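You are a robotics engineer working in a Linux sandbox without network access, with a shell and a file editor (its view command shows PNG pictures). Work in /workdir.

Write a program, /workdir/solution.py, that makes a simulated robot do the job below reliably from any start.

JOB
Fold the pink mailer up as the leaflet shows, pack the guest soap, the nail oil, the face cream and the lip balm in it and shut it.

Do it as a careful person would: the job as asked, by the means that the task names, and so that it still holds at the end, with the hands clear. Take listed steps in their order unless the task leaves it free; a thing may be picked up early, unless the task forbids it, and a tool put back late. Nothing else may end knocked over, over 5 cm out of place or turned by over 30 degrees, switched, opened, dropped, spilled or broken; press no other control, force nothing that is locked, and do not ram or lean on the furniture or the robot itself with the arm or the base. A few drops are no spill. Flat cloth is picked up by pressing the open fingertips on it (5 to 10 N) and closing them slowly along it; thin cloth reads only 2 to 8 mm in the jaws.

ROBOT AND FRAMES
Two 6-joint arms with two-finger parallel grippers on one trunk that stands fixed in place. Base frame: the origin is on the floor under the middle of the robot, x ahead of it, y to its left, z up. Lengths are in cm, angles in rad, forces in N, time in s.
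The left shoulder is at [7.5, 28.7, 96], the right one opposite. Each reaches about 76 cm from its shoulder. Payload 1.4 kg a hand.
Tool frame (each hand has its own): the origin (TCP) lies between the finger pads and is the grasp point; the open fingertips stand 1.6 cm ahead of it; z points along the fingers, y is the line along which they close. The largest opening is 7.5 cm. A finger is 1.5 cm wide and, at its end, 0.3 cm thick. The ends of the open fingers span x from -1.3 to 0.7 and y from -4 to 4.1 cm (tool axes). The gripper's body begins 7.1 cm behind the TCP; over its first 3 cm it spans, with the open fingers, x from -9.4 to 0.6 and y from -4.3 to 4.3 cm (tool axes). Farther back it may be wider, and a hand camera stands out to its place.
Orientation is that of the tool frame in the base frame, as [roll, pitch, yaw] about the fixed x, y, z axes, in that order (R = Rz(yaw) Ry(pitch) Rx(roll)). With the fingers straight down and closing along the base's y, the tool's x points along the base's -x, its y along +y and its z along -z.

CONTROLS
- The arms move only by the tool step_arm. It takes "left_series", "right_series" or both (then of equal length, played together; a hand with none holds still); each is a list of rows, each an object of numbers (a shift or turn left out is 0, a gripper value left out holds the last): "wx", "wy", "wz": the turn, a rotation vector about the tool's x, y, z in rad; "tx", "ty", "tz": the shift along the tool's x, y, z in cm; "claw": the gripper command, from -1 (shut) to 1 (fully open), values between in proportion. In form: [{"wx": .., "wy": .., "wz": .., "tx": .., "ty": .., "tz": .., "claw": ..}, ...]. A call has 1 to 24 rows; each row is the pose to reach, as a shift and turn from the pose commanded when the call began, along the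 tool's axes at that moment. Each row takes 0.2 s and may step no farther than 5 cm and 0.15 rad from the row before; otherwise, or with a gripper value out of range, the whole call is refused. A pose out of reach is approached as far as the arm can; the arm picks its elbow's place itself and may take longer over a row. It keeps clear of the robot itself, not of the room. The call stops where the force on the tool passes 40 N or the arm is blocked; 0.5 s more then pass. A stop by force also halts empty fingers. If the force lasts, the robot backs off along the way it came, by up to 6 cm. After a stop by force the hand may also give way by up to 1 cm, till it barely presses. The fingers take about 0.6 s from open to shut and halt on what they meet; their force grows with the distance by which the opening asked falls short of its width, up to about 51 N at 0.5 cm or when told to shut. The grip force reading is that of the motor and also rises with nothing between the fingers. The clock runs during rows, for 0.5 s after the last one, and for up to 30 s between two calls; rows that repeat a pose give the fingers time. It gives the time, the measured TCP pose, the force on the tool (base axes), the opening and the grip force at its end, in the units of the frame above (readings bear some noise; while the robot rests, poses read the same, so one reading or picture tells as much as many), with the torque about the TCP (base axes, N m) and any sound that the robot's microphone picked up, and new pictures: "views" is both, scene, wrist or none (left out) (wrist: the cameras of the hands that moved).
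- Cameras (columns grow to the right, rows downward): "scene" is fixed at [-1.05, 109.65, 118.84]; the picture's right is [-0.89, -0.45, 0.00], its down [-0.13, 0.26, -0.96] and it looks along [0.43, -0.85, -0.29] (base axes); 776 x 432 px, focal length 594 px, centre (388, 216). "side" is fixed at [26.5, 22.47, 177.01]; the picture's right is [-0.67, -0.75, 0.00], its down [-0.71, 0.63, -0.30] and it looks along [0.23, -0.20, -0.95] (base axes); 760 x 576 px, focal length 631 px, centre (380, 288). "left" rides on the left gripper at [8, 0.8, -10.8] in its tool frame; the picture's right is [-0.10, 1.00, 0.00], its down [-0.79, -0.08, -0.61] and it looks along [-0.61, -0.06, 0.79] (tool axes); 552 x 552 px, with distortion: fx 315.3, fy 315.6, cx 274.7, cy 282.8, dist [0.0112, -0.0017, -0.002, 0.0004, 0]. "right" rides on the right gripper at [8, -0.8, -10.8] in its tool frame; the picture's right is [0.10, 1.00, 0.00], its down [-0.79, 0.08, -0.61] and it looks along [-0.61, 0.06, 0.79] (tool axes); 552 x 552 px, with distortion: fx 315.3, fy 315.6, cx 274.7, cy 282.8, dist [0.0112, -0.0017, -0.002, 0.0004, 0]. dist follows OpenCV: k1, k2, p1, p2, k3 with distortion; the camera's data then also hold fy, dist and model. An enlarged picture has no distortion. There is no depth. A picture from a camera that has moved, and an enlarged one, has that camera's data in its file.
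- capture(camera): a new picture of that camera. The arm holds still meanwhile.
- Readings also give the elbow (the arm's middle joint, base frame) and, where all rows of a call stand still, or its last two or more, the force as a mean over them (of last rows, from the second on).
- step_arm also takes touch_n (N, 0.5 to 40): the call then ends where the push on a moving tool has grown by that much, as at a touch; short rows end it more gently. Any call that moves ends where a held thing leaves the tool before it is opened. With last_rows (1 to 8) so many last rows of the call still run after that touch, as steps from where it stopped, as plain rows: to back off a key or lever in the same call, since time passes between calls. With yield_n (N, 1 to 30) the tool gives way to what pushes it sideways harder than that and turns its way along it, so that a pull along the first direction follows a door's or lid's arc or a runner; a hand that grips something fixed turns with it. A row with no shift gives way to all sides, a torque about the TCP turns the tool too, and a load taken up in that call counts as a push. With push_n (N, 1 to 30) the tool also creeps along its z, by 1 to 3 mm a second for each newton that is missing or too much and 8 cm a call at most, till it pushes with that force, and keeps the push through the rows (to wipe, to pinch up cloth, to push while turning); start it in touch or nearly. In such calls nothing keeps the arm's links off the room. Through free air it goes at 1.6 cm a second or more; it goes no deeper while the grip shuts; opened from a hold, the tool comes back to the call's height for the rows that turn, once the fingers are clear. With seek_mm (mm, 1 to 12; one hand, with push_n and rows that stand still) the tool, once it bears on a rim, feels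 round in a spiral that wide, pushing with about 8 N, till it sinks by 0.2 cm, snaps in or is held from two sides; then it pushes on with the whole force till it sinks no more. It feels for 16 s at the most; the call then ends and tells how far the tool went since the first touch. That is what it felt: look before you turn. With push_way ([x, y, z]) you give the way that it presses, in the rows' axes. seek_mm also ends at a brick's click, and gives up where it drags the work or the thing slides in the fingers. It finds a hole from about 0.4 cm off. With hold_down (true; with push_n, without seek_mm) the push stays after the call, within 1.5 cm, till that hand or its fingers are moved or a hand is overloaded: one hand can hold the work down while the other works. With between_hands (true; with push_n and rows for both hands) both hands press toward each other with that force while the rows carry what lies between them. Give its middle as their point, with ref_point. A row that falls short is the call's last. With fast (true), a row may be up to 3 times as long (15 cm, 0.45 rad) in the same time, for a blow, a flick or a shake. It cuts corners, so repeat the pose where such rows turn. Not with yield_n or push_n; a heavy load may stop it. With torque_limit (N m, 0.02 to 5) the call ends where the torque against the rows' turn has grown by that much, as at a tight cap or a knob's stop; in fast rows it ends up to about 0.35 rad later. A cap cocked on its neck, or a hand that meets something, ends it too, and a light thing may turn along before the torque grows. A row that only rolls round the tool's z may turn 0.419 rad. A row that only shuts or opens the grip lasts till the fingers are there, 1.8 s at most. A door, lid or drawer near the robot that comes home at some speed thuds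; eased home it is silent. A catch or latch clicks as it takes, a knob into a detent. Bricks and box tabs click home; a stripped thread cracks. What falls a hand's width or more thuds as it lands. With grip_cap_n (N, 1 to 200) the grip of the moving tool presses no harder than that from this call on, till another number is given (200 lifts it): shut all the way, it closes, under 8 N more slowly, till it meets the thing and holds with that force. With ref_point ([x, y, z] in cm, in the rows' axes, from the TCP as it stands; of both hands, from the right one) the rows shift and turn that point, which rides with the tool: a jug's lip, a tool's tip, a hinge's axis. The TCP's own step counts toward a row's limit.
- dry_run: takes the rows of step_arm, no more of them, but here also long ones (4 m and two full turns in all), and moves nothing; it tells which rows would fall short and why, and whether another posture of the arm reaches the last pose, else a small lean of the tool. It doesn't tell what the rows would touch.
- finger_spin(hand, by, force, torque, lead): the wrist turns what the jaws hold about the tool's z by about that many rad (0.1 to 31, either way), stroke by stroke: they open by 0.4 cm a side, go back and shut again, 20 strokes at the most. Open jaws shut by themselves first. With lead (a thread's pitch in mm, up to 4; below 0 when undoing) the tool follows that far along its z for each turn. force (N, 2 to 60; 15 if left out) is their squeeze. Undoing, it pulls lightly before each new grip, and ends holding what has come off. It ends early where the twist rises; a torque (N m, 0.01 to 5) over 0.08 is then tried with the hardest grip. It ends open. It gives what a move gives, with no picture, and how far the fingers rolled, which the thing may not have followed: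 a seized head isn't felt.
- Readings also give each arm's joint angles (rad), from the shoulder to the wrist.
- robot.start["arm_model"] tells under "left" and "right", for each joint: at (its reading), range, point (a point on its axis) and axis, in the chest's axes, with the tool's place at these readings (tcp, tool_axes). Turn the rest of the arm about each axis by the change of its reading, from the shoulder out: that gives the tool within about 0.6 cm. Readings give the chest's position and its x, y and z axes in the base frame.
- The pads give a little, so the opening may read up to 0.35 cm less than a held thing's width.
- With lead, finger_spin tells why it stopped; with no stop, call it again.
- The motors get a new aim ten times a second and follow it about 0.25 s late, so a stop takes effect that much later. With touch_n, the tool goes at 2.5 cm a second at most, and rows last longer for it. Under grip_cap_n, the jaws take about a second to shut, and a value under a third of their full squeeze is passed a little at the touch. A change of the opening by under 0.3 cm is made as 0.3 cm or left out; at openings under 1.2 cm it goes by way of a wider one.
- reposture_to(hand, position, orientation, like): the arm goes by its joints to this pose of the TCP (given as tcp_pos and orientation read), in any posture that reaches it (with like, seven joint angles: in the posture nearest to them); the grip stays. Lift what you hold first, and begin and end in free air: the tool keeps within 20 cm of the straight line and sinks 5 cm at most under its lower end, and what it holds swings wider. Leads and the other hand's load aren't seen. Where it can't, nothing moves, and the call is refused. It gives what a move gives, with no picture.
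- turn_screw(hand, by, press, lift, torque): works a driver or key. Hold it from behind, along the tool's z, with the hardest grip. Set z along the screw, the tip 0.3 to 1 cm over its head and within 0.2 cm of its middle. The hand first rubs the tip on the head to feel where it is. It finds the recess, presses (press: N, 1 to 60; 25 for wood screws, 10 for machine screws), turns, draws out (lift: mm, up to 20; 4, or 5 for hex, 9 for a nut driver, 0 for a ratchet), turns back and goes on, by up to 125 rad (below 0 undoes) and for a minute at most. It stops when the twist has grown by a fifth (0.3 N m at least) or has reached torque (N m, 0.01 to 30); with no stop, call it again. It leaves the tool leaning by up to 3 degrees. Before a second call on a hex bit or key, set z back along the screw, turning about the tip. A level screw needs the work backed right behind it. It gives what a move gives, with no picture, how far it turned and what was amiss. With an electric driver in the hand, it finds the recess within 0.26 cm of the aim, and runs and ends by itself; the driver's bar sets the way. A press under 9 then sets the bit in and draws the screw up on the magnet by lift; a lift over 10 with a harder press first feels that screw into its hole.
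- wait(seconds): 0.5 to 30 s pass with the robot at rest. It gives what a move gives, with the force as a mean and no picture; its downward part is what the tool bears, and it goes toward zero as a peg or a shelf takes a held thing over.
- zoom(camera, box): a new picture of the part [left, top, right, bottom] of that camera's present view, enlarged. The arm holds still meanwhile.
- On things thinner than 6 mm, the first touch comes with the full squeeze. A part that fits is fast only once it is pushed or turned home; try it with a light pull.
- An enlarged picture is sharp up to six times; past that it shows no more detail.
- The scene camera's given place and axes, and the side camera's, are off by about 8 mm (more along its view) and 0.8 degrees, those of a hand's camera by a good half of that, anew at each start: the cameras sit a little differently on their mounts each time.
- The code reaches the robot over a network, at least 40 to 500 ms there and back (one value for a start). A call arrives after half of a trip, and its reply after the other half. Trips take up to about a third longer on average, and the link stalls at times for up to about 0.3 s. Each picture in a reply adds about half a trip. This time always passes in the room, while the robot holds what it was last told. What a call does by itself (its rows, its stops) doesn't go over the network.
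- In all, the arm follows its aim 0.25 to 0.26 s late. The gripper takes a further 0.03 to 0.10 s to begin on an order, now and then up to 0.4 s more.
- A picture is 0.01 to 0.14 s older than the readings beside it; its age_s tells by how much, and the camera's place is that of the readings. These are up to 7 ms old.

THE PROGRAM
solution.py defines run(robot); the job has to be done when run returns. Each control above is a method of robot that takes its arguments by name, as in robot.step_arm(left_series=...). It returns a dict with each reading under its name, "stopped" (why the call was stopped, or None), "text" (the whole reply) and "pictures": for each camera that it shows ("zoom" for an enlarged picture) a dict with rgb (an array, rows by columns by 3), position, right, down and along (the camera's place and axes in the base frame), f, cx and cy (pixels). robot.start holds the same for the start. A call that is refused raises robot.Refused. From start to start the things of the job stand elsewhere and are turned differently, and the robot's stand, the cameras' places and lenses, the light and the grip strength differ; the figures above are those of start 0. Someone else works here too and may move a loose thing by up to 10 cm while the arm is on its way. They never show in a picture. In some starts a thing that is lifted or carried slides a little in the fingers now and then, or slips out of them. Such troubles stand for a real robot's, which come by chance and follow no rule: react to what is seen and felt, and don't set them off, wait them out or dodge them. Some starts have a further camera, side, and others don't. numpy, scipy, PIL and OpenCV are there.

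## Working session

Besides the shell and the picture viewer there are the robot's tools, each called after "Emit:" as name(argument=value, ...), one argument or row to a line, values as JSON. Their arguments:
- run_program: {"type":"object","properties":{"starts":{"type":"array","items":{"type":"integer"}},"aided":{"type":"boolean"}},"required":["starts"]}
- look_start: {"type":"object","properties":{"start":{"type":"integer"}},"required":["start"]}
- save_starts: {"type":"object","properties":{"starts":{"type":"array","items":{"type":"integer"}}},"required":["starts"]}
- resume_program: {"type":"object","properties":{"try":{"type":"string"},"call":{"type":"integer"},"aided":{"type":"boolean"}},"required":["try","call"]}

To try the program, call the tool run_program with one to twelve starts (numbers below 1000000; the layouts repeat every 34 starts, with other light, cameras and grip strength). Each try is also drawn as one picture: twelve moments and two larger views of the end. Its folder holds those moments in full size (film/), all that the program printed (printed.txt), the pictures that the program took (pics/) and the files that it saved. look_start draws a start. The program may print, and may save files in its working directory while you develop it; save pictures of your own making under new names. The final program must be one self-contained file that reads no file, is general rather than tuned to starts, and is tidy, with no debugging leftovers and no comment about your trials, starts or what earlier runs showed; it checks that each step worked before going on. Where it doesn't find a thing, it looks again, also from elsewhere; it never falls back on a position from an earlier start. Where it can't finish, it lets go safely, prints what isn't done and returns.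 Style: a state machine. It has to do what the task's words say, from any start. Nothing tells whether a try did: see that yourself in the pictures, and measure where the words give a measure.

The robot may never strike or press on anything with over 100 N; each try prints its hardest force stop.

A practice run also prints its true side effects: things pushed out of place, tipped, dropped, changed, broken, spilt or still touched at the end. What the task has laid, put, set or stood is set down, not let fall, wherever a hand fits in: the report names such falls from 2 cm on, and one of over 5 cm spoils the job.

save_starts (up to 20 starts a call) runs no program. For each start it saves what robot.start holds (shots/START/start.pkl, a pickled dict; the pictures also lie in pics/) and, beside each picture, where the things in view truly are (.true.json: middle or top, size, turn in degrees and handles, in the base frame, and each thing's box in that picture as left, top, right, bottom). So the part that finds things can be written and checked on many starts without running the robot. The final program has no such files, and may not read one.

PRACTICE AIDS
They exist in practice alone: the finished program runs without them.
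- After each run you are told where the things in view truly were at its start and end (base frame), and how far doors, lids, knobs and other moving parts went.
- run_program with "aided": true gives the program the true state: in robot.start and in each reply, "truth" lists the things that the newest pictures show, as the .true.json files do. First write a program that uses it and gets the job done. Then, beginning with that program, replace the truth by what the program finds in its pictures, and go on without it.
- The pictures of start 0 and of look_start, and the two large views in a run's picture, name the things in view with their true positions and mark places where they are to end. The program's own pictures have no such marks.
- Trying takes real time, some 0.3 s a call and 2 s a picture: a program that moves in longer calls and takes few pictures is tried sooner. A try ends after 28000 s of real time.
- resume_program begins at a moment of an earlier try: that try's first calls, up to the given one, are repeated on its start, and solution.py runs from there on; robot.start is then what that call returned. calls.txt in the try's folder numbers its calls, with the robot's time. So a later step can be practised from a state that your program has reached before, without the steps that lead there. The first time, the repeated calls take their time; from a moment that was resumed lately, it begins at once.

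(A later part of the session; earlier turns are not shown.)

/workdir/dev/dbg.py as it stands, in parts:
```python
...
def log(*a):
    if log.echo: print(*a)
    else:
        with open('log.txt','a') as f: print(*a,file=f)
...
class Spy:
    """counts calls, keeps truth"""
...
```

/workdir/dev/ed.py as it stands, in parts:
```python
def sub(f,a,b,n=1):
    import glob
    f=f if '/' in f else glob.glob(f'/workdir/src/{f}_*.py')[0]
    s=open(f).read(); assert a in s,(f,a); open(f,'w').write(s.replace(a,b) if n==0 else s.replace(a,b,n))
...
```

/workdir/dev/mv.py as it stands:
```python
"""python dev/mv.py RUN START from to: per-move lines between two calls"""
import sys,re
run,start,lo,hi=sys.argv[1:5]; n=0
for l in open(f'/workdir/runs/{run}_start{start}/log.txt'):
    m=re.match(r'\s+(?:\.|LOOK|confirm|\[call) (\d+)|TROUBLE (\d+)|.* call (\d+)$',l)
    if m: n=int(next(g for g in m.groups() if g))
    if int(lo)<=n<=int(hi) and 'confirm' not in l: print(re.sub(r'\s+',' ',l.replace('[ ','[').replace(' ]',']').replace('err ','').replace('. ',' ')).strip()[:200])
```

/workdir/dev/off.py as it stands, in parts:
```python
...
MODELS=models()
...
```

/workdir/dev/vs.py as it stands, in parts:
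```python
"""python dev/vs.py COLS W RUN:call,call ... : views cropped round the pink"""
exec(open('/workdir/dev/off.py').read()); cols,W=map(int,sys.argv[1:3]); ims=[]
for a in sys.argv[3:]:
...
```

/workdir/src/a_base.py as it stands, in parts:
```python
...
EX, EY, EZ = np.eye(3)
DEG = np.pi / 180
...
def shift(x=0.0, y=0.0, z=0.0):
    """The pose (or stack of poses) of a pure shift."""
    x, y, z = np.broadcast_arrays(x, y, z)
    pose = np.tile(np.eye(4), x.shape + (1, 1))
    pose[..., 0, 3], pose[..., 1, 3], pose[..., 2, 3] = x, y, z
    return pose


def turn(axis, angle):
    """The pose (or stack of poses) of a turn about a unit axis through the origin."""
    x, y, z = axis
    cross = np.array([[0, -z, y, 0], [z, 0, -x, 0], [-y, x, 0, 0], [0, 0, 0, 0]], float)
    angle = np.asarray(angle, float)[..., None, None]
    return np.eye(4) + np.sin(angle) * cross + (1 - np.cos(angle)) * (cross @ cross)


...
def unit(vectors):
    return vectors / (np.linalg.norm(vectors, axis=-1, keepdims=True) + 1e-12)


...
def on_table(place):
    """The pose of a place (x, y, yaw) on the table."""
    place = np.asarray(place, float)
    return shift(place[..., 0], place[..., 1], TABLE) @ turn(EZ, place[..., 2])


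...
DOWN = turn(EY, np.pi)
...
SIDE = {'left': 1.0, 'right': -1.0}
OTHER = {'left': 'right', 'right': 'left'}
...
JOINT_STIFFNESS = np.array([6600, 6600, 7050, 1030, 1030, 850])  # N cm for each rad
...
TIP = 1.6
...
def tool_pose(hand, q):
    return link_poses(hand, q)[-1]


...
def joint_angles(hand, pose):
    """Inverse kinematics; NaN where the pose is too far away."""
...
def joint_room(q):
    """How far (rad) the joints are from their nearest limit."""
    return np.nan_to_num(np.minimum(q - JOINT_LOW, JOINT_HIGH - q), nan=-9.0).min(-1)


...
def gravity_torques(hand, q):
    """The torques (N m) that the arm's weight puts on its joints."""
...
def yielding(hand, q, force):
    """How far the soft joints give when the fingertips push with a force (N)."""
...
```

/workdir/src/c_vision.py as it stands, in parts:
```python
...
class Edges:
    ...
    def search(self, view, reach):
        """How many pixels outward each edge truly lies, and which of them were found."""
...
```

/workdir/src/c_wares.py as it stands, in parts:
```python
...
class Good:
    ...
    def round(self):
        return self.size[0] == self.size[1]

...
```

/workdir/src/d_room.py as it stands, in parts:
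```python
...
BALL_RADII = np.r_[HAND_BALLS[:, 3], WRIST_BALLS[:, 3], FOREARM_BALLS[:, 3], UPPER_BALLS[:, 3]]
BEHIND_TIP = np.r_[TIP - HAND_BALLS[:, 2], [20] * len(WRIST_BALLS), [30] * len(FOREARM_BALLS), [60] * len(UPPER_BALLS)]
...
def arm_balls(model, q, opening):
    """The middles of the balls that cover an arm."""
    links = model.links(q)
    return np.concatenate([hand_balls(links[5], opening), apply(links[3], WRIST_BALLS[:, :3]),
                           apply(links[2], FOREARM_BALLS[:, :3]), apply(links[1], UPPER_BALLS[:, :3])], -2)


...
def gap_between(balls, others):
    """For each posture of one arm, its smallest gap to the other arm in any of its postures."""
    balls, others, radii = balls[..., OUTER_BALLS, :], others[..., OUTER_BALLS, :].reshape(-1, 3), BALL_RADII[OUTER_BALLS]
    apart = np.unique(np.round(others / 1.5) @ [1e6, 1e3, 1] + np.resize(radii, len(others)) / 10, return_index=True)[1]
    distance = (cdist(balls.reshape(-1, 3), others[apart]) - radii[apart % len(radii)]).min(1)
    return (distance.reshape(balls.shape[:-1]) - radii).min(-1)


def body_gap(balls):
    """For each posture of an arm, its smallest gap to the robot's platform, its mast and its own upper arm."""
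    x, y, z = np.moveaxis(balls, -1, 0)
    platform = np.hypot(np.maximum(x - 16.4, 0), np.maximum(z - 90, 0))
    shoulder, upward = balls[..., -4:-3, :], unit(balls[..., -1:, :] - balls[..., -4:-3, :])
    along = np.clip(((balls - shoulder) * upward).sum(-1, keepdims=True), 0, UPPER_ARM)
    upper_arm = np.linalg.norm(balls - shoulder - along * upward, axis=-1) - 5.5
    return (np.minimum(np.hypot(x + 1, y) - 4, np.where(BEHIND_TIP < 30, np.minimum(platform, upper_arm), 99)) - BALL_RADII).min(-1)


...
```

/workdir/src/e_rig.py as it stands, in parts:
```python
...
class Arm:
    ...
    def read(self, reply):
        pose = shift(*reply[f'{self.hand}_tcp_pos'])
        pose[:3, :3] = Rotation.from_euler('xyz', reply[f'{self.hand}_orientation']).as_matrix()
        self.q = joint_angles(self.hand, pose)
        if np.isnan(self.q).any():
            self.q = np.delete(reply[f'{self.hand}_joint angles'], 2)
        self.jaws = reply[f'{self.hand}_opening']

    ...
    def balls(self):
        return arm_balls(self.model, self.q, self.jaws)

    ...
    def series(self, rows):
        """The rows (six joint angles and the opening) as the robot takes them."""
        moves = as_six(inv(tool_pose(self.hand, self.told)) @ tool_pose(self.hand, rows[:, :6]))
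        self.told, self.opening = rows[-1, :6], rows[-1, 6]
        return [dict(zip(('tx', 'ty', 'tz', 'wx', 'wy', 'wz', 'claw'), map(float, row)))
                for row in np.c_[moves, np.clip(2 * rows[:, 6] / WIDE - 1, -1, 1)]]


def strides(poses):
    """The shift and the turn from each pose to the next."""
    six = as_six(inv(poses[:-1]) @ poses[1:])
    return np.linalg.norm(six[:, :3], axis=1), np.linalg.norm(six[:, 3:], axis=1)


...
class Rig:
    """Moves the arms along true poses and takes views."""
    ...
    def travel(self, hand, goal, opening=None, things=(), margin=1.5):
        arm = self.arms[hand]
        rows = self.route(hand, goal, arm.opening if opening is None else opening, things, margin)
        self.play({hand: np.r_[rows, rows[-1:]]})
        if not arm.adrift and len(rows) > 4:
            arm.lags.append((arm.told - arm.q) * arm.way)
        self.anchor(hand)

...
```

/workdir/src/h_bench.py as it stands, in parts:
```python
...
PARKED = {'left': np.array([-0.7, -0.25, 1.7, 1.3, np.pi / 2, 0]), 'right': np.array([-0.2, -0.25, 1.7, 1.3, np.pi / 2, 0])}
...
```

```bash
cd /workdir && cat src/a_base.py | sed -n 60,210p; cat mk.sh; cat dev/dbg.py | head -60
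```

```text
    return vectors / (np.linalg.norm(vectors, axis=-1, keepdims=True) + 1e-12)


def capped(vector, length):
    return unit(vector) * min(np.linalg.norm(vector), length)


def wrap(angle):
    return (angle + np.pi) % (2 * np.pi) - np.pi


def on_table(place):
    """The pose of a place (x, y, yaw) on the table."""
    place = np.asarray(place, float)
    return shift(place[..., 0], place[..., 1], TABLE) @ turn(EZ, place[..., 2])


inv = np.linalg.inv
DOWN = turn(EY, np.pi)


class Trouble(Exception):
    """A step could not be carried out."""


# ---------------------------------------------------------------- the arms

SIDE = {'left': 1.0, 'right': -1.0}
OTHER = {'left': 'right', 'right': 'left'}
JOINT_LOW = np.array([-2.583, -1.536, 0.42, -1.536, 0.2, -2.059])
JOINT_HIGH = np.array([3.019, 2.059, 2.75, 1.536, 2.94, 2.059])
JOINT_STIFFNESS = np.array([6600, 6600, 7050, 1030, 1030, 850])  # N cm for each rad
UNREAD_GIVE = 0.06  # the share of a joint's give that its motor does not see
UPPER_ARM, FOREARM, FOREARM_RISE, WRIST_LINK = 26.4, 24.5, 6.0, 7.4
WRIST_TO_TCP = np.array([4.4, 0.0, 16.63])
TIP = 1.6
WIDE = 7.5


def link_poses(hand, q):
    """The poses of the six links at joint angles q; the last is the tool's."""
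    s = SIDE[hand]
    q = np.moveaxis(np.asarray(q, float), -1, 0)
    steps = (shift(6, 30 * s, 96) @ turn(EZ, -s * q[0]),
             shift(2) @ turn(EY, q[1]),
             shift(z=UPPER_ARM) @ turn(EY, q[2] - np.pi / 2),
             shift(FOREARM, 0, FOREARM_RISE) @ turn(EY, q[3] - np.pi / 2),
             shift(z=-WRIST_LINK) @ turn(EX, s * (q[4] - np.pi / 2)),
             turn(EZ, s * q[5]) @ DOWN @ shift(*WRIST_TO_TCP))
    return list(itertools.accumulate(steps, np.matmul))


def tool_pose(hand, q):
    return link_poses(hand, q)[-1]


def tip_of(pose):
    return pose[..., :3, 3] + TIP * pose[..., :3, 2]


def joint_angles(hand, pose):
    """Inverse kinematics; NaN where the pose is too far away."""
    s = SIDE[hand]
    wrist = (pose @ shift(*-WRIST_TO_TCP))[..., :3, 3] - [6, 30 * s, 96]
    bearing = np.arctan2(wrist[..., 1], wrist[..., 0])
    m = turn(EZ, -bearing) @ pose @ DOWN
    pitch = np.arctan2(m[..., 0, 2], m[..., 2, 2])
    lean = -np.arcsin(np.clip(m[..., 1, 2], -1, 1))
    roll = np.arctan2(m[..., 1, 0], m[..., 1, 1])
    out = np.hypot(wrist[..., 0], wrist[..., 1]) - 2 + WRIST_LINK * np.sin(pitch)
    up = wrist[..., 2] + WRIST_LINK * np.cos(pitch)
    span, fore = np.hypot(out, up), np.hypot(FOREARM, FOREARM_RISE)
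    with np.errstate(invalid='ignore'):
        shoulder = np.arctan2(out, up) - np.arccos((UPPER_ARM**2 + span**2 - fore**2) / (2 * UPPER_ARM * span))
        elbow = np.arccos((span**2 - UPPER_ARM**2 - fore**2) / (2 * UPPER_ARM * fore))
    elbow = elbow + np.arctan2(FOREARM_RISE, FOREARM)
    return np.stack([-s * bearing, shoulder, elbow, pitch - shoulder - elbow + np.pi, s * lean + np.pi / 2, s * roll], -1)


def joint_room(q):
    """How far (rad) the joints are from their nearest limit."""
    return np.nan_to_num(np.minimum(q - JOINT_LOW, JOINT_HIGH - q), nan=-9.0).min(-1)


def ease(q, elbow=0.85):
    """Like joint_room, but a stretched arm, which is less exact, counts as a limit too."""
    return np.fmin(joint_room(q), q[..., 2] - elbow)


def gravity_torques(hand, q):
    """The torques (N m) that the arm's weight puts on its joints."""
    links = link_poses(hand, q)
    at = [link[..., :3, 3] for link in links]
    masses = ((1, (at[1] + at[2]) / 2, 1.24), (2, (at[2] + at[3]) / 2, 0.85), (3, (at[3] + at[4]) / 2, 0.46),
              (4, at[4], 0.35), (4, at[4] + 6 * links[5][..., :3, 2], 0.7))
    torques = np.zeros(np.shape(q))
    for j in range(1, 5):
        axis = links[j][..., :3, 1] if j < 4 else SIDE[hand] * links[j][..., :3, 0]
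        lever = sum(mass * (middle - at[j]) for link, middle, mass in masses if link >= j)
        torques[..., j] = 0.0981 * (lever[..., 0] * axis[..., 1] - lever[..., 1] * axis[..., 0])
    return torques


def yielding(hand, q, force):
    """How far the soft joints give when the fingertips push with a force (N)."""
    links, s = link_poses(hand, q), SIDE[hand]
    axes = np.stack([link[..., :3, :3] @ axis for link, axis in zip(links, (-s * EZ, EY, EY, EY, s * EX, -s * EZ))], -2)
    pivots = np.stack([link[..., :3, 3] for link in links[:5] + links[4:5]], -2)
    moves = np.cross(axes, apply(links[5], TIP * EZ[None]) - pivots)
    return (moves * np.asarray(force)[..., None, :]).sum(-1) / JOINT_STIFFNESS


class ArmModel:
    """Where a tool and its camera truly are, given the motors' angles."""

    OFFSET, SAG, PLAY, BACKLASH, FOOT, MOUNT = (slice(k, k + 6) for k in range(0, 36, 6))
    USUAL = np.r_[np.zeros(6), np.array([0, .05, .05, .35, .35, 0, 0, .05, 0, .1, .22, 0,
                                         -.17, -.04, 0, -.04, -.07, -.03]) * DEG, 0, 0, 0, 0, -DEG, 0, np.zeros(6)]
    SPREAD = np.r_[np.array([.4, .7, .7, 2.5, 2, 2, .001, .04, .05, .15, .15, .001, .001, .05, .03, .1, .1, .001,
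                             .08, .04, .03, .05, .06, .06]) * DEG,
                   1, .4, .8, .6 * DEG, .6 * DEG, .3 * DEG, .6, .6, .6, .4 * DEG, .4 * DEG, .5 * DEG]

    def __init__(self, hand, camera_mount):
        self.hand = hand
        self.camera_mount = camera_mount
        self.errors = self.USUAL.copy()

    def _foot(self, errors):
        foot = shift(6, 30 * SIDE[self.hand], 90)
        return foot @ nudge(errors[self.FOOT]) @ inv(foot)

    def _bend(self, q, errors):
        load = gravity_torques(self.hand, q)
        return errors[self.OFFSET] + errors[self.SAG] * load + errors[self.PLAY] * np.tanh(load / 0.1)

    def links(self, q, way=0.0, errors=None):
        errors = self.errors if errors is None else errors
        foot = self._foot(errors)
        return [foot @ link for link in link_poses(self.hand, q + self._bend(q, errors) + errors[self.BACKLASH] * way)]

    def tool(self, q, way=0.0):
        return self.links(q, way)[-1]

    def camera(self, q, way=0.0, errors=None):
        errors = self.errors if errors is None else errors
        return self.links(q, way, errors)[-1] @ self.camera_mount @ nudge(errors[self.MOUNT])

    def joints(self, pose):
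        """The motor angles that bring the tool to a true pose."""
        true = joint_angles(self.hand, inv(self._foot(self.errors)) @ pose)
        return true - self._bend(true - self.errors[self.OFFSET], self.errors)
#!/bin/bash
cd /workdir; cat src/[a-j]_*.py dev/dbg.py "$@" > solution.py

import pickle
np.set_printoptions(precision=2, suppress=True, linewidth=200)
def log(*a):
    if log.echo: print(*a)
    else:
        with open('log.txt','a') as f: print(*a,file=f)
log.echo=False
class Spy:
    """counts calls, keeps truth"""
    def __init__(s, robot): s.r=robot; s.start=robot.start; s.n=0; s.truth=robot.start.get('truth'); s.Refused=robot.Refused; s.t=0
    def __getattr__(s, k):
        f=getattr(s.r,k)
        def g(**kw):
            s.n+=1; r=f(**kw)
            if r.get('pictures'): s.truth=r.get('truth')
            s.t=r.get('time_s',s.t)
            for l in r['text'].split('\n'):
                if any(w in l.lower() for w in ('sound','heard','click','thud','short')): log('   [call',s.n,']',l[:200])
            return r
        return g
_view=Rig.view
def _saving_view(self, hand, picture=None):
    picture = picture or self.robot.capture(camera=hand)['pictures'][hand]
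    v=_view(self,hand,picture); p=dict(picture); p['rgb']=cv2.imencode('.jpg',p['rgb'],[cv2.IMWRITE_JPEG_QUALITY,97,cv2.IMWRITE_JPEG_SAMPLING_FACTOR,cv2.IMWRITE_JPEG_SAMPLING_FACTOR_444])[1]
    if not getattr(self.robot,'twin',0) == 1:
        pickle.dump(dict(pic=p,hand=hand,q=v.q,way=v.way,pose=v.pose,own=self.arms[hand].balls(),other=self.arms[OTHER[hand]].balls(),counts=self.arms[hand].balance.counts,truth=self.robot.truth,jaws=self.arms[hand].jaws),open(f'view{self.robot.n:03d}{hand[0]}.pkl','wb'))
    return v
Rig.view=_saving_view
Spy.twin=0
def true_place(truth):
    T={t['name']:t for t in truth or []}
    if 'pink mailer' not in T: return None
    m=T['pink mailer']; A=[];B=[]
    for n,p in (('front wall',(-5.68,0)),('back wall',(5.68,0)),('right outer wall',(0,-9.33)),('left outer wall',(0,9.33))):
        if 'pink mailer '+n in T: A.append(complex(*p)); B.append(complex(*T['pink mailer '+n]['pivot'][:2]))
    if len(A)<2: return np.array([*m['centre'][:2],wrap((m['yaw']+90)*DEG)])
    A=np.array(A+[0]);B=np.array(B+[complex(*m['centre'][:2])]); yaw=np.angle(((B-B.mean())*np.conj(A-A.mean())).sum()); c=B.mean()-A.mean()*np.exp(1j*yaw)
    return np.array([c.real,c.imag,yaw])
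TN={'front wall':'front','back wall':'back','lid':'lid','tuck flap':'tuck'}
for _s in SIDE: TN.update({f'{_s} front ear':f'{_s} front ear',f'{_s} back ear':f'{_s} back ear',f'{_s} outer wall':f'{_s} outer',f'{_s} wall top':f'{_s} top',f'{_s} inner wall':f'{_s} inner',f'{_s} lid wing':f'{_s} wing'})
def true_angles(truth): return {TN[t['name'][12:]]:t['now'] for t in truth or [] if 'now' in t and t['name'][12:] in TN}
def brief(d): return ' '.join(f"{''.join(w[0] for w in k.split()) if ' ' in k else k}={v:.0f}" for k,v in sorted(d.items(),key=lambda e:NAMES.index(e[0])) if abs(v)>=2.5)
def pp(p): return 'None' if p is None else f'({p[0]:.2f} {p[1]:.2f} {p[2]/DEG:.1f})'
def zoom(robot, cam, P, size):
    if not hasattr(zoom,'c'): zoom.c={}
    if cam not in zoom.c: zoom.c[cam]=robot.start['pictures'].get(cam) or robot.capture(camera=cam)['pictures'][cam]
    c=zoom.c[cam]; Q=np.array([c['right'],c['down'],c['along']])@(np.array(P)-c['position'])
    x,y=c['f']*Q[0]/Q[2]+c['cx'],c['f']*Q[1]/Q[2]+c['cy']; H,W=c['rgb'].shape[:2]
    w=c['f']*size/Q[2]/2; hh=w*H/W; x=min(max(x,w),W-w); y=min(max(y,hh),H-hh)
    return robot.zoom(camera=cam,box=[int(x-w),int(y-hh),int(x+w),int(y+hh)])
def hzoom(rig,h,P,size):
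    a=rig.arms[h]; c=rig.robot.start['pictures'].get(h) or dict(f=315,cx=276,cy=276); Q=apply(inv(a.model.camera(a.q,a.way)),np.array([P]))[0]
    x,y=c['f']*Q[0]/Q[2]+c['cx'],c['f']*Q[1]/Q[2]+c['cy']; w=c['f']*size/Q[2]/2; x,y=np.clip([x,y],w,552-w)
    return rig.robot.zoom(camera=h,box=[int(x-w),int(y-w),int(x+w),int(y+w)])

def pose_text(P): return f"{np.round((P@[0,0,TIP,1])[:3],1).tolist()} up{np.round(-P[:3,2]*10).astype(int).tolist()} cam{np.round(P[:3,0]*10).astype(int).tolist()}".replace(', ',',')
def plan_text(st,p): return f"   plan {p.hand} {p.score:.2f} {pose_text(st.keys[1].pose[p.way])}"+('' if p.hold is None else f" hold {pose_text(p.hold[0].keys[p.hold[0].pause].pose[p.hold[1]])}")
```

```bash
cd /workdir && cat > /tmp/o.py <<'E'
def run(robot):
    rig=Rig(Spy(robot)); rng=rig.random; out=[]
    for a in rig.arms.values(): a.model.errors[:]=0
    for h in ('right','left'): rig.travel(h,PARKED[h])
    for h in ('right','left'):
        a=rig.arms[h]; s=SIDE[h]
        rig.travel(h,joint_angles(h,shift(40,8*s,92)@DOWN))
        n=0
        while n<450:
            N=4000; az=rng.uniform(-np.pi,np.pi,N)
            P=shift(rng.uniform(22,48,N),rng.uniform(-20,42,N),rng.uniform(72,98,N))@turn(EZ,az)@turn(EY,np.arccos(rng.uniform(.1,1,N)))@turn(EZ,rng.uniform(-np.pi,np.pi,N))@DOWN
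            q=joint_angles(h,P); q=q[joint_room(q)>.04]; B=arm_balls(a.model,q,5.); g=body_gap(B); o=gap_between(B,rig.arms[OTHER[h]].balls())
            for k in np.r_[np.flatnonzero((g>-1)&(g<3)&(o>3))[:30],np.flatnonzero((g>3)&(o>3))[:12],np.flatnonzero((g>3)&(o<3)&(o>-3))[:3]]:
                rows=a.told+(q[k]-a.told)*(1-np.linspace(1,0,25)[1:,None]**1.5); told=a.told
                ser=a.series(np.c_[rows,np.full(24,5.)]); a.told=told
                try: t=robot.dry_run(**{h+'_series':ser})['text']
                except robot.Refused as e: t='REFUSED '+str(e)
                out.append((h,rows,t)); n+=1
        rig.travel(h,PARKED[h])
    pickle.dump(out,open('probe.pkl','wb')); print(len(out))
E
./mk.sh /tmp/o.py
```

```text
(no output)
```

Emit:
run_program(
  starts=[17],
  aided=true,
)

```text
start 17: the program ran to its end; ended at 145 s after 948 calls; force stops 0; side effects: none; picture: runs/056_start17/film.png
truly, at the start (base frame, cm): pink mailer middle [36.2, 28.8, 74.1], turned -60.0 degrees; guest soap middle [44.3, -20.1, 75.6], turned 117.0 degrees; pink mailer inside top [36.6, 29.0, 74.3], turned -60.0 degrees; nail oil middle [49.3, -8.0, 75.8], turned 117.0 degrees; face cream middle [40.3, -12.4, 75.9], turned 117.0 degrees; lip balm middle [53.3, -15.8, 75.4], turned 117.0 degrees; pink mailer right front ear middle [34.7, 14.7, 74.1], turned to -0.0 degrees (shut 90.0, open 0.0); pink mailer front wall middle [28.9, 24.6, 74.1], turned to 0.0 degrees (shut 90.0, open 0.0); pink mailer right outer wall middle [42.4, 18.2, 74.1], turned to -0.0 degrees (shut 90.0, open 0.0); pink mailer right wall top middle [44.0, 15.4, 74.1], turned to 0.0 degrees (shut 90.0, open 0.0); pink mailer right inner wall middle [45.6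, 12.7, 74.1], turned to 0.0 degrees (shut 90.0, open 0.0); pink mailer left front ear middle [23.2, 34.6, 74.1], turned to -0.0 degrees (shut 90.0, open 0.0); pink mailer right back ear middle [49.3, 23.1, 74.1], turned to 0.0 degrees (shut 90.0, open 0.0); pink mailer back wall middle [43.7, 33.1, 74.1], turned to -0.0 degrees (shut 90.0, open 0.0); pink mailer left outer wall middle [30.1, 39.4, 74.1], turned to -0.0 degrees (shut 90.0, open 0.0); pink mailer left wall top middle [28.5, 42.2, 74.1], turned to 0.0 degrees (shut 90.0, open 0.0)
truly, at the end (base frame, cm): pink mailer middle [36.2, 28.8, 74.1], turned -60.0 degrees; guest soap middle [44.3, -20.1, 75.6], turned 117.0 degrees; pink mailer inside top [36.6, 29.0, 74.3], turned -60.0 degrees; nail oil middle [49.3, -8.0, 75.8], turned 117.0 degrees; face cream middle [40.3, -12.4, 75.9], turned 117.0 degrees; lip balm middle [53.3, -15.8, 75.4], turned 117.0 degrees; pink mailer left inner wall middle [26.9, 45.0, 74.1], turned to 0.0 degrees (shut 90.0, open 0.0); pink mailer left wall top middle [28.5, 42.2, 74.1], turned to 0.0 degrees (shut 90.0, open 0.0); pink mailer left outer wall middle [30.1, 39.4, 74.1], turned to -0.0 degrees (shut 90.0, open 0.0); pink mailer left front ear middle [23.2, 34.6, 74.1], turned to -0.0 degrees (shut 90.0, open 0.0); pink mailer left back ear middle [37.8, 43.0, 74.1], turned to 0.0 degrees (shut 90.0, open 0.0); pink mailer left lid wing middle [45.8, 46.3, 74.1], turned to 0.0 degrees (shut 90.0, open 0.0); pink mailer front wall middle [28.9, 24.6, 74.1], turned to 0.0 degrees (shut 90.0, open 0.0); pink mailer back wall middle [43.7, 33.1, 74.1], turned to -0.0 degrees (shut 90.0, open 0.0); gift goods board middle [46.8, -14.1, 74.3], turned 117.0 degrees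; pink mailer lid middle [50.9, 37.3, 74.1], turned to -0.0 degrees (shut 90.0, open 0.0)
truly, parts that move: pink mailer right front ear turns from 90 (shut) to 0 (open) degrees: -0 at the start, -0 to -0 on the way, -0 at the end; pink mailer front wall turns from 90 (shut) to 0 (open) degrees: 0 at the start, 0 to 0 on the way, 0 at the end; pink mailer right outer wall turns from 90 (shut) to 0 (open) degrees: -0 at the start, -0 to -0 on the way, -0 at the end; pink mailer right wall top turns from 90 (shut) to 0 (open) degrees: 0 at the start, 0 to 0 on the way, 0 at the end; pink mailer right inner wall turns from 90 (shut) to 0 (open) degrees: 0 at the start, 0 to 0 on the way, 0 at the end; pink mailer left front ear turns from 90 (shut) to 0 (open) degrees: -0 at the start, -0 to -0 on the way, -0 at the end; pink mailer right back ear turns from 90 (shut) to 0 (open) degrees: 0 at the start, 0 to 0 on the way, 0 at the end; pink mailer back wall turns from 90 (shut) to 0 (open) degrees: -0 at the start, -0 to -0 on the way, -0 at the end
940
```

```bash
cd /workdir && cat > /tmp/a.py <<'E'
exec(open('/workdir/dev/off.py').read())
out=pickle.load(open('/workdir/runs/056_start17/probe.pkl','rb'))
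print(collections.Counter(re.sub(r'[\d.]+','',t)[:170] for _,_,t in out).most_common(8))
print([t for _,_,t in out if 'body' in t][0])
E
python /tmp/a.py
```

```text
[('every row is in reach', 845), ("right hand would fall short: row , ,  (row : the arm would meet the robot's body; short by  cm and  rad; no clear posture reaches the last pose from here; it does with th", 14), ("right hand would fall short: row ,  (row : the arm would meet the robot's body; short by  cm and  rad; no clear posture reaches the last pose from here; it does with the ", 11), ("right hand would fall short: row , , ,  (row : the arm would meet the robot's body; short by  cm and  rad; no clear posture reaches the last pose from here; it does with ", 10), ("left hand would fall short: row , ,  (row : the arm would meet the robot's body; short by  cm and  rad; no clear posture reaches the last pose from here; it does with the", 8), ("left hand would fall short: row ,  (row : the arm would meet the robot's body; short by  cm and  rad; no clear posture reaches the last pose from here; it does with the t", 8), ("right hand would fall short: row  (row : the arm would meet the robot's body; short by  cm and  rad; no clear posture reaches the last pose from here; it does with the to", 7), ("left hand would fall short: row , , ,  (row : the arm would meet the robot's body; short by  cm and  rad; no clear posture reaches the last pose from here; it does with t", 6)]
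right hand would fall short: row 24 (row 24: the arm would meet the robot's body; short by 0.5 cm and 0.017 rad; no clear posture reaches the last pose from here; it does with the tool turned by [-0.209, 0.07, 0.14] rad about the base axes)
```

```bash
cd /workdir && cat > /tmp/a.py <<'E'
exec(open('/workdir/dev/off.py').read())
out=pickle.load(open('/workdir/runs/056_start17/probe.pkl','rb'))
for m in MODELS.values(): m.errors[:]=0
R=[];ok=[]
for h,rows,t in out:
    m=re.search(r'\(row (\d+): (.*?); short by ([\d.]+)',t)
    if not m: ok.append(body_gap(arm_balls(MODELS[h],rows,5.)).min()); continue
    k=int(m[1])-1; d=strides(tool_pose(h,rows[k-1:k+1]))[0][0]; q=rows[k]+(rows[k-1]-rows[k])*min(float(m[3])/d,1)
    B=arm_balls(MODELS[h],q,5.); o=gap_between(B,arm_balls(MODELS[OTHER[h]],PARKED[OTHER[h]],7.5))
    pl=np.where(BEHIND_TIP<40,np.hypot(np.maximum(B[:,0]-16.4,0),np.maximum(B[:,2]-90,0))-BALL_RADII,99); i=pl.argmin()
    R.append((round(float(body_gap(B)),1),h[0],m[2][-12:],'other',round(float(o),1),'ball',int(i),int(BEHIND_TIP[i]),np.round(B[i],1).tolist(),float(BALL_RADII[i]),np.round(q,2).tolist()))
print(len(R),np.percentile(ok,[0,5,10,25,50]))
for r in sorted(R,reverse=True)[:32]: print(*r)
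E
python /tmp/a.py
```

```text
95 [-1.7  -0.47  0.05  1.05  2.3 ]
9.3 r is stretched other 15.2 ball 39 7 [26.5, 20.6, 93.5] 1.4 [1.03, 0.88, 1.12, 0.4, 0.96, -1.84]
4.7 l robot's body other 24.9 ball 56 30 [20.9, 6.3, 85.4] 5.2 [1.01, 0.98, 2.23, -1.05, 1.72, -1.6]
4.5 r he other arm other -0.6 ball 56 30 [21.1, 11.6, 98.1] 5.2 [1.22, 0.91, 1.47, -0.57, 1.66, 1.71]
4.5 l robot's body other 20.0 ball 57 30 [20.8, 1.4, 89.6] 5.2 [1.09, 1.03, 2.02, -1.06, 1.63, -1.36]
4.3 r robot's body other 22.1 ball 56 30 [20.4, -3.3, 87.0] 5.2 [1.08, 0.94, 2.15, -1.25, 2.54, -1.15]
4.1 r robot's body other 26.8 ball 56 30 [20.0, -10.5, 87.9] 5.2 [0.95, 0.85, 2.43, -1.1, 2.36, 1.14]
4.1 r robot's body other 26.6 ball 56 30 [19.7, -10.6, 88.0] 5.2 [0.95, 0.84, 2.44, -1.25, 1.74, 0.14]
4.0 r robot's body other 30.0 ball 56 30 [20.0, -15.1, 87.8] 5.2 [0.82, 0.85, 2.57, -1.03, 1.96, -0.9]
3.8 r robot's body other 14.3 ball 58 30 [19.5, 3.6, 93.2] 5.7 [1.19, 1.19, 1.61, -0.9, 1.61, -0.13]
3.8 r robot's body other 13.8 ball 58 30 [19.4, 4.8, 92.3] 5.7 [1.2, 1.25, 1.51, -0.78, 1.6, -1.52]
3.6 r robot's body other 25.3 ball 56 30 [19.8, -8.3, 88.4] 5.2 [1.01, 0.84, 2.37, -1.09, 1.91, -0.44]
3.6 r robot's body other 17.1 ball 56 30 [20.5, 2.2, 87.4] 5.2 [1.15, 0.99, 1.92, -0.92, 1.68, -1.88]
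3.6 r robot's body other 14.3 ball 57 30 [20.0, 4.5, 91.4] 5.2 [1.19, 1.06, 1.75, -1.02, 2.31, -1.73]
3.6 r robot's body other 10.8 ball 57 30 [20.3, 9.9, 90.4] 5.2 [1.23, 1.23, 1.37, -0.6, 2.11, -0.71]
3.6 l this posture other 16.3 ball 56 30 [22.7, 3.7, 95.7] 5.2 [1.0, 0.62, 2.18, -0.72, 0.96, -1.79]
3.6 l robot's body other 17.8 ball 56 30 [20.2, -0.0, 87.4] 5.2 [1.13, 0.96, 2.02, -1.08, 2.37, 0.2]
3.5 r robot's body other 12.7 ball 57 30 [20.3, 7.9, 90.0] 5.2 [1.21, 1.18, 1.51, -0.57, 2.06, -1.55]
3.5 l he shoulder) other 25.0 ball 54 20 [19.4, 2.3, 96.5] 3.7 [1.12, 0.2, 2.29, 0.98, 2.71, -1.81]
3.0 r robot's body other 13.6 ball 58 30 [19.6, 3.4, 91.5] 5.7 [1.18, 1.24, 1.61, -1.11, 1.31, -0.23]
2.8 r robot's body other 26.1 ball 56 30 [21.0, -8.1, 85.5] 5.2 [0.97, 0.97, 2.29, -1.3, 1.89, 0.85]
2.7 l he shoulder) other 49.7 ball 50 18 [22.4, 44.9, 86.6] 3.3 [-0.74, 0.84, 2.25, 1.23, 0.5, 1.68]
2.5 l robot's body other 23.9 ball 38 7 [20.3, -0.7, 81.1] 1.4 [0.79, 0.82, 2.15, -0.38, 0.29, -1.89]
2.4 r robot's body other 6.9 ball 57 30 [19.3, 14.5, 91.0] 5.2 [1.28, 1.37, 0.99, -0.41, 2.38, -0.74]
2.1 r robot's body other 26.4 ball 56 30 [18.9, -11.1, 89.0] 5.2 [0.97, 0.79, 2.49, -0.86, 1.92, -0.98]
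2.1 r robot's body other 12.9 ball 56 30 [20.0, 8.0, 88.4] 5.2 [1.22, 1.06, 1.66, -0.32, 2.08, -0.92]
2.1 l robot's body other 20.5 ball 56 30 [20.0, 4.4, 88.0] 5.2 [1.07, 0.88, 2.22, -1.09, 1.54, 0.21]
2.0 l robot's body other 13.8 ball 56 30 [20.2, -4.8, 88.1] 5.2 [1.18, 1.01, 1.81, -0.76, 2.16, 0.66]
2.0 l he shoulder) other 22.0 ball 38 7 [19.8, 0.2, 89.3] 1.4 [0.78, 0.4, 2.47, -0.74, 0.49, -1.7]
1.9 l he shoulder) other 15.4 ball 50 18 [21.5, -6.0, 90.5] 3.3 [1.16, 0.82, 1.68, 0.84, 2.49, -1.87]
1.7 r robot's body other 10.9 ball 39 7 [19.5, 25.5, 80.5] 1.4 [1.15, 1.38, 0.74, 0.38, 0.77, -1.65]
1.7 r robot's body other 9.0 ball 57 30 [19.5, 10.1, 91.2] 5.2 [1.25, 1.2, 1.39, -0.75, 1.39, -1.36]
1.6 r robot's body other 20.4 ball 56 30 [21.0, -7.0, 83.2] 5.2 [0.99, 1.07, 2.21, -1.24, 1.79, 1.8]
```

```bash
cd /workdir && cat dev/ed.py && python - <<'E'
exec(open('dev/ed.py').read())
sub('d','''    platform = np.hypot(np.maximum(x - 16.4, 0), np.maximum(z - 90, 0))
''','''    platform = np.hypot(np.maximum(x - 16.4, 0), np.maximum(z - 90, 0)) + np.select([BEHIND_TIP > 30, BEHIND_TIP == 30], [99, 0.8])
''')
sub('d','''    upper_arm = np.linalg.norm(balls - shoulder - along * upward, axis=-1) - 5.5
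    return (np.minimum(np.hypot(x + 1, y) - 4, np.where(BEHIND_TIP < 30, np.minimum(platform, upper_arm), 99)) - BALL_RADII).min(-1)''',
'''    upper_arm = np.where(BEHIND_TIP < 30, np.linalg.norm(balls - shoulder - along * upward, axis=-1) - 5.5, 99)
    return (np.min([np.hypot(x + 1, y) - 4, platform, upper_arm], 0) - BALL_RADII).min(-1)''')
E
sed -i 's/\[:32\]/[:16]/; s/m\[2\]\[-12:\]/m[2][-50:]/' /tmp/a.py; echo "print(np.percentile([r[0] for r in R if 'body' in r[2]],[0,10,50,90,100]))" >> /tmp/a.py; python /tmp/a.py
```

```text
def sub(f,a,b,n=1):
    import glob
    f=f if '/' in f else glob.glob(f'/workdir/src/{f}_*.py')[0]
    s=open(f).read(); assert a in s,(f,a); open(f,'w').write(s.replace(a,b) if n==0 else s.replace(a,b,n))
def block(f,head,new):
    """replace the def/class that starts with head"""
    import glob,re
    f=f if '/' in f else glob.glob(f'/workdir/src/{f}_*.py')[0]
    L=open(f).read().split('\n'); i=[k for k,l in enumerate(L) if l.lstrip().startswith(head)]; assert len(i)==1,(f,head,i); i=i[0]
    ind=len(L[i])-len(L[i].lstrip()); j=i+1
    while j<len(L) and (not L[j].strip() or len(L[j])-len(L[j].lstrip())>ind): j+=1
    while not L[j-1].strip(): j-=1
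    if not new:
        while j<len(L) and not L[j].strip(): j+=1
    open(f,'w').write('\n'.join(L[:i]+(new.strip('\n').split('\n') if new else [])+L[j:]))
95 [-3.5  -0.74 -0.21  0.87  2.2 ]
9.3 r the arm is stretched other 15.2 ball 39 7 [26.5, 20.6, 93.5] 1.4 [1.03, 0.88, 1.12, 0.4, 0.96, -1.84]
4.5 r the arm would meet the other arm other -0.6 ball 56 30 [21.1, 11.6, 98.1] 5.2 [1.22, 0.91, 1.47, -0.57, 1.66, 1.71]
3.6 l the arm can't take that pose from this posture other 16.3 ball 56 30 [22.7, 3.7, 95.7] 5.2 [1.0, 0.62, 2.18, -0.72, 0.96, -1.79]
3.5 l joint 4 at its end (1 is at the shoulder) other 25.0 ball 54 20 [19.4, 2.3, 96.5] 3.7 [1.12, 0.2, 2.29, 0.98, 2.71, -1.81]
2.7 l joint 3 at its end (1 is at the shoulder) other 49.7 ball 50 18 [22.4, 44.9, 86.6] 3.3 [-0.74, 0.84, 2.25, 1.23, 0.5, 1.68]
2.5 l the arm would meet the robot's body other 23.9 ball 38 7 [20.3, -0.7, 81.1] 1.4 [0.79, 0.82, 2.15, -0.38, 0.29, -1.89]
2.0 l joint 4 at its end (1 is at the shoulder) other 22.0 ball 38 7 [19.8, 0.2, 89.3] 1.4 [0.78, 0.4, 2.47, -0.74, 0.49, -1.7]
1.9 l joint 4 at its end (1 is at the shoulder) other 15.4 ball 50 18 [21.5, -6.0, 90.5] 3.3 [1.16, 0.82, 1.68, 0.84, 2.49, -1.87]
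1.7 r the arm would meet the robot's body other 10.9 ball 39 7 [19.5, 25.5, 80.5] 1.4 [1.15, 1.38, 0.74, 0.38, 0.77, -1.65]
1.5 r joint 6 at its end (1 is at the shoulder) other 17.5 ball 39 7 [19.3, 4.8, 88.6] 1.4 [1.08, 0.34, 2.09, 0.13, 1.32, -1.96]
1.3 l the arm would meet the robot's body other 46.2 ball 39 7 [19.1, 25.9, 83.5] 1.4 [-0.42, 0.64, 2.52, 0.82, 0.32, 1.11]
1.2 r the arm would meet the robot's body other 14.7 ball 57 30 [22.4, 2.2, 89.8] 5.2 [1.1, 1.09, 1.8, -0.95, 0.87, -1.53]
1.2 r the arm would meet the robot's body other 12.5 ball 48 9 [19.1, 3.3, 80.9] 1.5 [1.2, 1.1, 1.3, 1.35, 2.06, -1.19]
1.2 r joint 4 at its end (1 is at the shoulder) other 11.1 ball 48 9 [17.9, 2.6, 92.3] 1.5 [1.38, 0.44, 1.91, 0.58, 2.52, -1.83]
1.2 l the arm would meet the robot's body other 34.3 ball 32 7 [19.0, 23.0, 83.2] 1.4 [0.7, 0.43, 2.41, 0.69, 2.03, -0.42]
1.2 l the arm would meet the robot's body other 19.7 ball 38 7 [19.0, -9.9, 85.3] 1.4 [0.99, 0.69, 2.08, -0.29, 0.87, -0.92]
[-2.9  -1.22  0.2   1.1   2.5 ]
```

```bash
cd /workdir && cat > /tmp/a.py <<'E'
exec(open('/workdir/dev/off.py').read())
R=[]
for d in sorted(glob.glob('/workdir/runs/05[45]_start*')):
    try: L=open(d+'/log.txt').read().split('\n')
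    except: continue
    for i,l in enumerate(L):
        m=re.search(r'(?:LOOK.*?|est )\((.*?)\)',l)
        if m: pl=np.array([float(x) for x in m[1].split()])*[1,1,DEG]
        m=re.search(r'plan (\w+).* hold (\S+) up(\S+) cam(\S+) call (\d+)',l)
        if m:
            h=OTHER[m[1]]; t,u,c=(np.array(eval(m[k]),float) for k in (2,3,4)); z=-unit(u); x=unit(c-(c@z)*z); P=np.eye(4); P[:3,:3]=np.c_[x,np.cross(z,x),z]; P[:3,3]=t-TIP*z; P=on_table(pl)@P
            q=joint_angles(h,P); F=19 if t[2]<1.5 else 15; y=yielding(h,q,-F*EZ)
            if np.isfinite(q).all(): R.append((round(float(np.linalg.norm(tool_pose(h,q+y)[:3,3]-P[:3,3])),1),d[-11:],m[5],np.round(y,2).tolist(),np.round((y*JOINT_STIFFNESS/100-gravity_torques(h,q))[1:5],1).tolist(),any('blocked' in x for x in L[i:i+5])))
for r in sorted(R,reverse=True)[:10]: print(*r)
print([r for r in R if r[-1]],np.percentile([r[0] for r in R],[10,50,90]))
E
python /tmp/a.py; grep -h "cut short" runs/05[3-5]*/log.txt | cut -c1-150 | sed 's/[0-9]\+/N/g' | sort | uniq -c; python dev/mv.py 055 8 500 525 | cut -c1-220
```

```text
22.6 055_start22 75 [0.0, 0.19, 0.11, 0.29, 0.0, 0.0] [-0.5, 2.0, 2.0, 0.0] True
21.5 055_start17 85 [0.0, 0.18, 0.1, 0.27, 0.05, 0.0] [-0.8, 1.8, 1.8, 0.4] False
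20.8 055_start22 54 [0.0, 0.17, 0.1, 0.29, 0.02, -0.0] [-0.4, 2.0, 2.0, 0.2] False
20.4 /054_start0 56 [0.0, 0.18, 0.1, 0.24, 0.08, 0.01] [-0.9, 1.7, 1.7, 0.7] False
20.1 055_start22 86 [0.0, 0.18, 0.1, 0.24, 0.01, -0.0] [-1.0, 1.6, 1.6, 0.1] False
19.8 /054_start0 68 [0.0, 0.18, 0.1, 0.24, 0.09, 0.0] [-1.0, 1.6, 1.6, 0.7] False
19.3 /054_start1 81 [0.0, 0.18, 0.1, 0.23, 0.09, 0.0] [-1.0, 1.5, 1.5, 0.8] False
19.0 /054_start1 198 [0.0, 0.16, 0.09, 0.28, -0.0, -0.0] [-0.2, 1.9, 1.9, -0.0] False
18.9 /054_start2 74 [0.0, 0.17, 0.1, 0.22, 0.09, 0.0] [-1.1, 1.5, 1.5, 0.8] False
18.0 055_start13 201 [0.0, 0.17, 0.09, 0.21, -0.05, 0.0] [-1.1, 1.4, 1.4, -0.5] False
[(22.6, '055_start22', '75', [0.0, 0.19, 0.11, 0.29, 0.0, 0.0], [-0.5, 2.0, 2.0, 0.0], True)] [ 4.4   8.6  13.84]
     20 TROUBLE N a move was cut short: out of reach
      1 TROUBLE N a move was cut short: stopped in row N (right hand): the arm was blocked (hand on something outside); the commanded pose is now the measur
      1 TROUBLE N a move was cut short: stopped in row N (right hand): the arm was blocked; the commanded pose is now the measured one
507 r [0.1 0 0.1] F [0.8 0.1 -1.1] jaw 7.46
TAKE 508 right [61.3,-20.1,75.3] up[-4,3,9] cam[-7,5,-5] guest soap [61.1 -19.9 74.6] yaw 57 | true [60.9 -20.1 75.6] yaw -123.0 tilt 0 ['soap 0.98'] jaws 0.0 F 19.1
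509 r [-0 0.1 -0.] F [-0.2 0.1 0.3] jaw 0.0
511 r [-0.2 -0.2 -0.6] F [-0.3 0.4 1.] jaw 0.99
TROUBLE 512 the guest soap is not in the right hand
LOOK 516 1598s n2 sh0.89 cpu1 (37.20 11.47 -3.9)
(0.19 0.02 0.5)
-- pack guest soap
LOCATE 521 guest soap [55.4 -18 74.6] yaw 61 | true [55.3 -18 75.6] yaw -118.0 tilt 0 ['soap 0.99', 'oil 1.00', 'cream 1.00', 'balm 1.00', 'soap 0.99']
524 r [-0.1 -0 0.1] F [-0.1 -0.1 0.3] jaw 7.49
```

```bash
cd /workdir && grep -n "body_gap" src/*.py dev/*.py | grep -v "^dev/[a-z][0-9]" | cut -c1-150; for s in 22 17; do grep -A22 -- "-- folding_wing right" runs/055_start$s/log.txt | sed 's/  */ /g' | grep -v confirm | cut -c1-140 | head -24; done
```

```text
src/d_room.py:57:def body_gap(balls):
src/e_rig.py:157:        gaps = [self.room.gaps(balls).min(-1), body_gap(balls), gap_between(balls, self.arms[OTHER[hand]].balls()) - 1.5]
src/g_plan.py:51:        return np.minimum(np.select([at_edge, touching], [-1.0, 9.0], gaps).min(-1), body_gap(balls))
src/g_plan.py:73:        gaps = np.min([self.room_gaps(balls).min(1), body_gap(told).min(1), self.wrist_gaps(balls, place, self.stroke.keys)], 0)
src/g_plan.py:91:        margins = [room / 0.2, self.room_gaps(balls) / 1.5, gaps / 2.0, (body_gap(arm_balls(model, told, openings)) - 0.5) / 2.5]
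src/h_bench.py:116:                gaps = body_gap(arm_balls(arm.model, rows[:, :6], opening))
src/h_bench.py:240:        room = np.minimum(np.where(BEHIND_TIP < 6, 9, np.minimum(card, rig.room.gaps(balls))).min(-1), body_gap(balls)).min(1)
src/i_pack.py:107:            room = np.minimum(np.where(BEHIND_TIP < 9, balls[..., 2] - BALL_RADII - TABLE + 1, self.rig.room.gaps(balls) + 1).min(-1
src/i_pack.py:175:        gaps = np.min([room.gaps(balls).min(-1) + 1, body_gap(balls), goods_gaps(things, balls, BALL_RADII)], 0).min(1)
-- folding_wing right 155 8
 plan right -1.06 [7.8,-12.1,10.8] up[0,-10,3] cam[-10,1,3] hold [-5.6,1.8,3.5] up[0,7,7] cam[0,7,-7] call 550
 . 553 l err [-0.1 0. -0.2] F [-0.3 0.2 0.2] jaw 0.26 
 . 554 l err [-0.3 0.2 -0.4] F [ -0.6 0.4 -13.5] jaw 0.26 
 . 556 r err [-0.4 0.1 -0.6] F [-1.1 0.2 1.3] jaw 0.0 
 . 557 r err [ 0.2 -0.2 -0.8] F [-2.9 0. 0.6] jaw 0.0 
 . 558 r err [ 0.8 -0.5 -0.6] F [-2.6 1.4 0.6] jaw 0.0 
 . 559 r err [ 1.6 -0.9 0.3] F [-2.5 2.5 0. ] jaw 0.0 
 . 560 r err [ 2.9 -1.8 0.7] F [-2.4 4.8 -1. ] jaw 0.0 
 . 561 r err [ 3.8 -2.6 1. ] F [-2.5 5.3 -0.6] jaw 0.0 
TROUBLE 561 the right hand has lost the card
 . 563 l err [-0. 0. -0.1] F [-0.2 -0.2 -0.4] jaw 3.48 
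 LOOK 567 1756s n2 sh0.96 cpu2 (38.13 22.87 10.1) lid=4 tuck=56 lw=86 rw=24 
 err (0.20 -0.05 0.0) lid=3
-- folding_wing right 155 8
 plan right -1.19 [5.6,-12.6,11.4] up[-4,-9,3] cam[-7,1,-7] hold [-5.6,1.5,3.5] up[0,7,7] cam[0,7,-7] call 567
 . 570 l err [-0.2 0.1 -0.2] F [-0.2 0.2 0.5] jaw 0.26 
 . 571 l err [-0.3 0.2 -0.4] F [ -0.6 0.5 -12.9] jaw 0.26 
 . 573 r err [-0.2 0.1 -0.5] F [-1.5 -0.4 1.3] jaw 0.0 
 . 574 r err [-0.2 -0.1 -0.8] F [-1.7 0.3 1.6] jaw 0.0 
 . 575 r err [-0.1 -0.1 -0.6] F [-1.5 0.2 1.5] jaw 0.0 
 . 576 r err [ 0.1 -0.1 -0.3] F [-0.5 0.9 0.8] jaw 0.0 
 . 577 r err [ 0.3 -0.3 -0. ] F [0.5 1.6 0.5] jaw 0.0 
 . 578 r err [ 0.8 -0.5 0.2] F [-0.2 0.6 0.7] jaw 0.0 
-- folding_wing right 155 8
 carry to (33.23 5.53 11.4) call 915
 . 921 l err [-0.2 -0.1 -0.3] F [0.2 0.4 1.2] jaw 0.24 
 . 922 l err [-0.2 0.1 -0.3] F [0.5 0.2 1.1] jaw 0.21 
 . 923 l err [ 0.1 0.1 -0.1] F [-0.1 0. 0.5] jaw 3.45 
 . 924 l err [ 0.2 0.2 -0.5] F [-0.5 -0.3 1.9] jaw 3.45 
 -> (33.23 5.53 11.4)
 LOOK 928 2728s n2 sh0.93 cpu1 (33.01 5.55 10.9) tuck=58 lw=92 
 err (0.14 -0.11 -0.3) 
 plan right -0.71 [7.8,-12.1,10.9] up[1,-7,7] cam[-9,2,3] hold [-5.6,-1.7,3.4] up[0,5,9] cam[0,9,-5] call 928
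 . 932 l err [-0.3 -0. -0.2] F [0.3 0.8 1.8] jaw 0.24 
 . 933 l err [-0.1 0.3 -0.3] F [ -0.5 0.1 -13.4] jaw 0.24 
 . 935 r err [-0.5 0.2 -0.2] F [-1.2 0.4 -0.2] jaw 0.0 
 . 936 r err [ 0.1 0.1 -0.4] F [-2. 0.7 0.6] jaw 0.0 
 . 937 r err [ 0.9 -0.2 -0.2] F [-3.1 1. 0.6] jaw 0.0 
 . 938 r err [ 1.6 -0.4 0.2] F [-3.8 1.6 -0.1] jaw 0.0 
 . 939 r err [ 2.8 -1. 0.7] F [-4.9 3.8 -1.9] jaw 0.0 
 . 940 r err [ 3.9 -1.3 0.9] F [-5.2 4.3 -1.5] jaw 0.0 
 . 941 r err [ 3.6 -1.6 0.8] F [-3.1 5.9 -1.7] jaw 0.0 
 . 942 r err [ 3.3 -1.6 0.8] F [-1.8 5.5 -1.4] jaw 0.0 
 . 944 r err [-0.2 0.1 -0.2] F [-0.6 -0.4 0.2] jaw 0.0 
--
-- folding_wing right 155 8
 plan right -0.77 [6.0,-12.5,11.1] up[1,-6,8] cam[-9,2,3] hold [-5.6,-2.3,3.4] up[0,5,9] cam[0,9,-5] call 949
```

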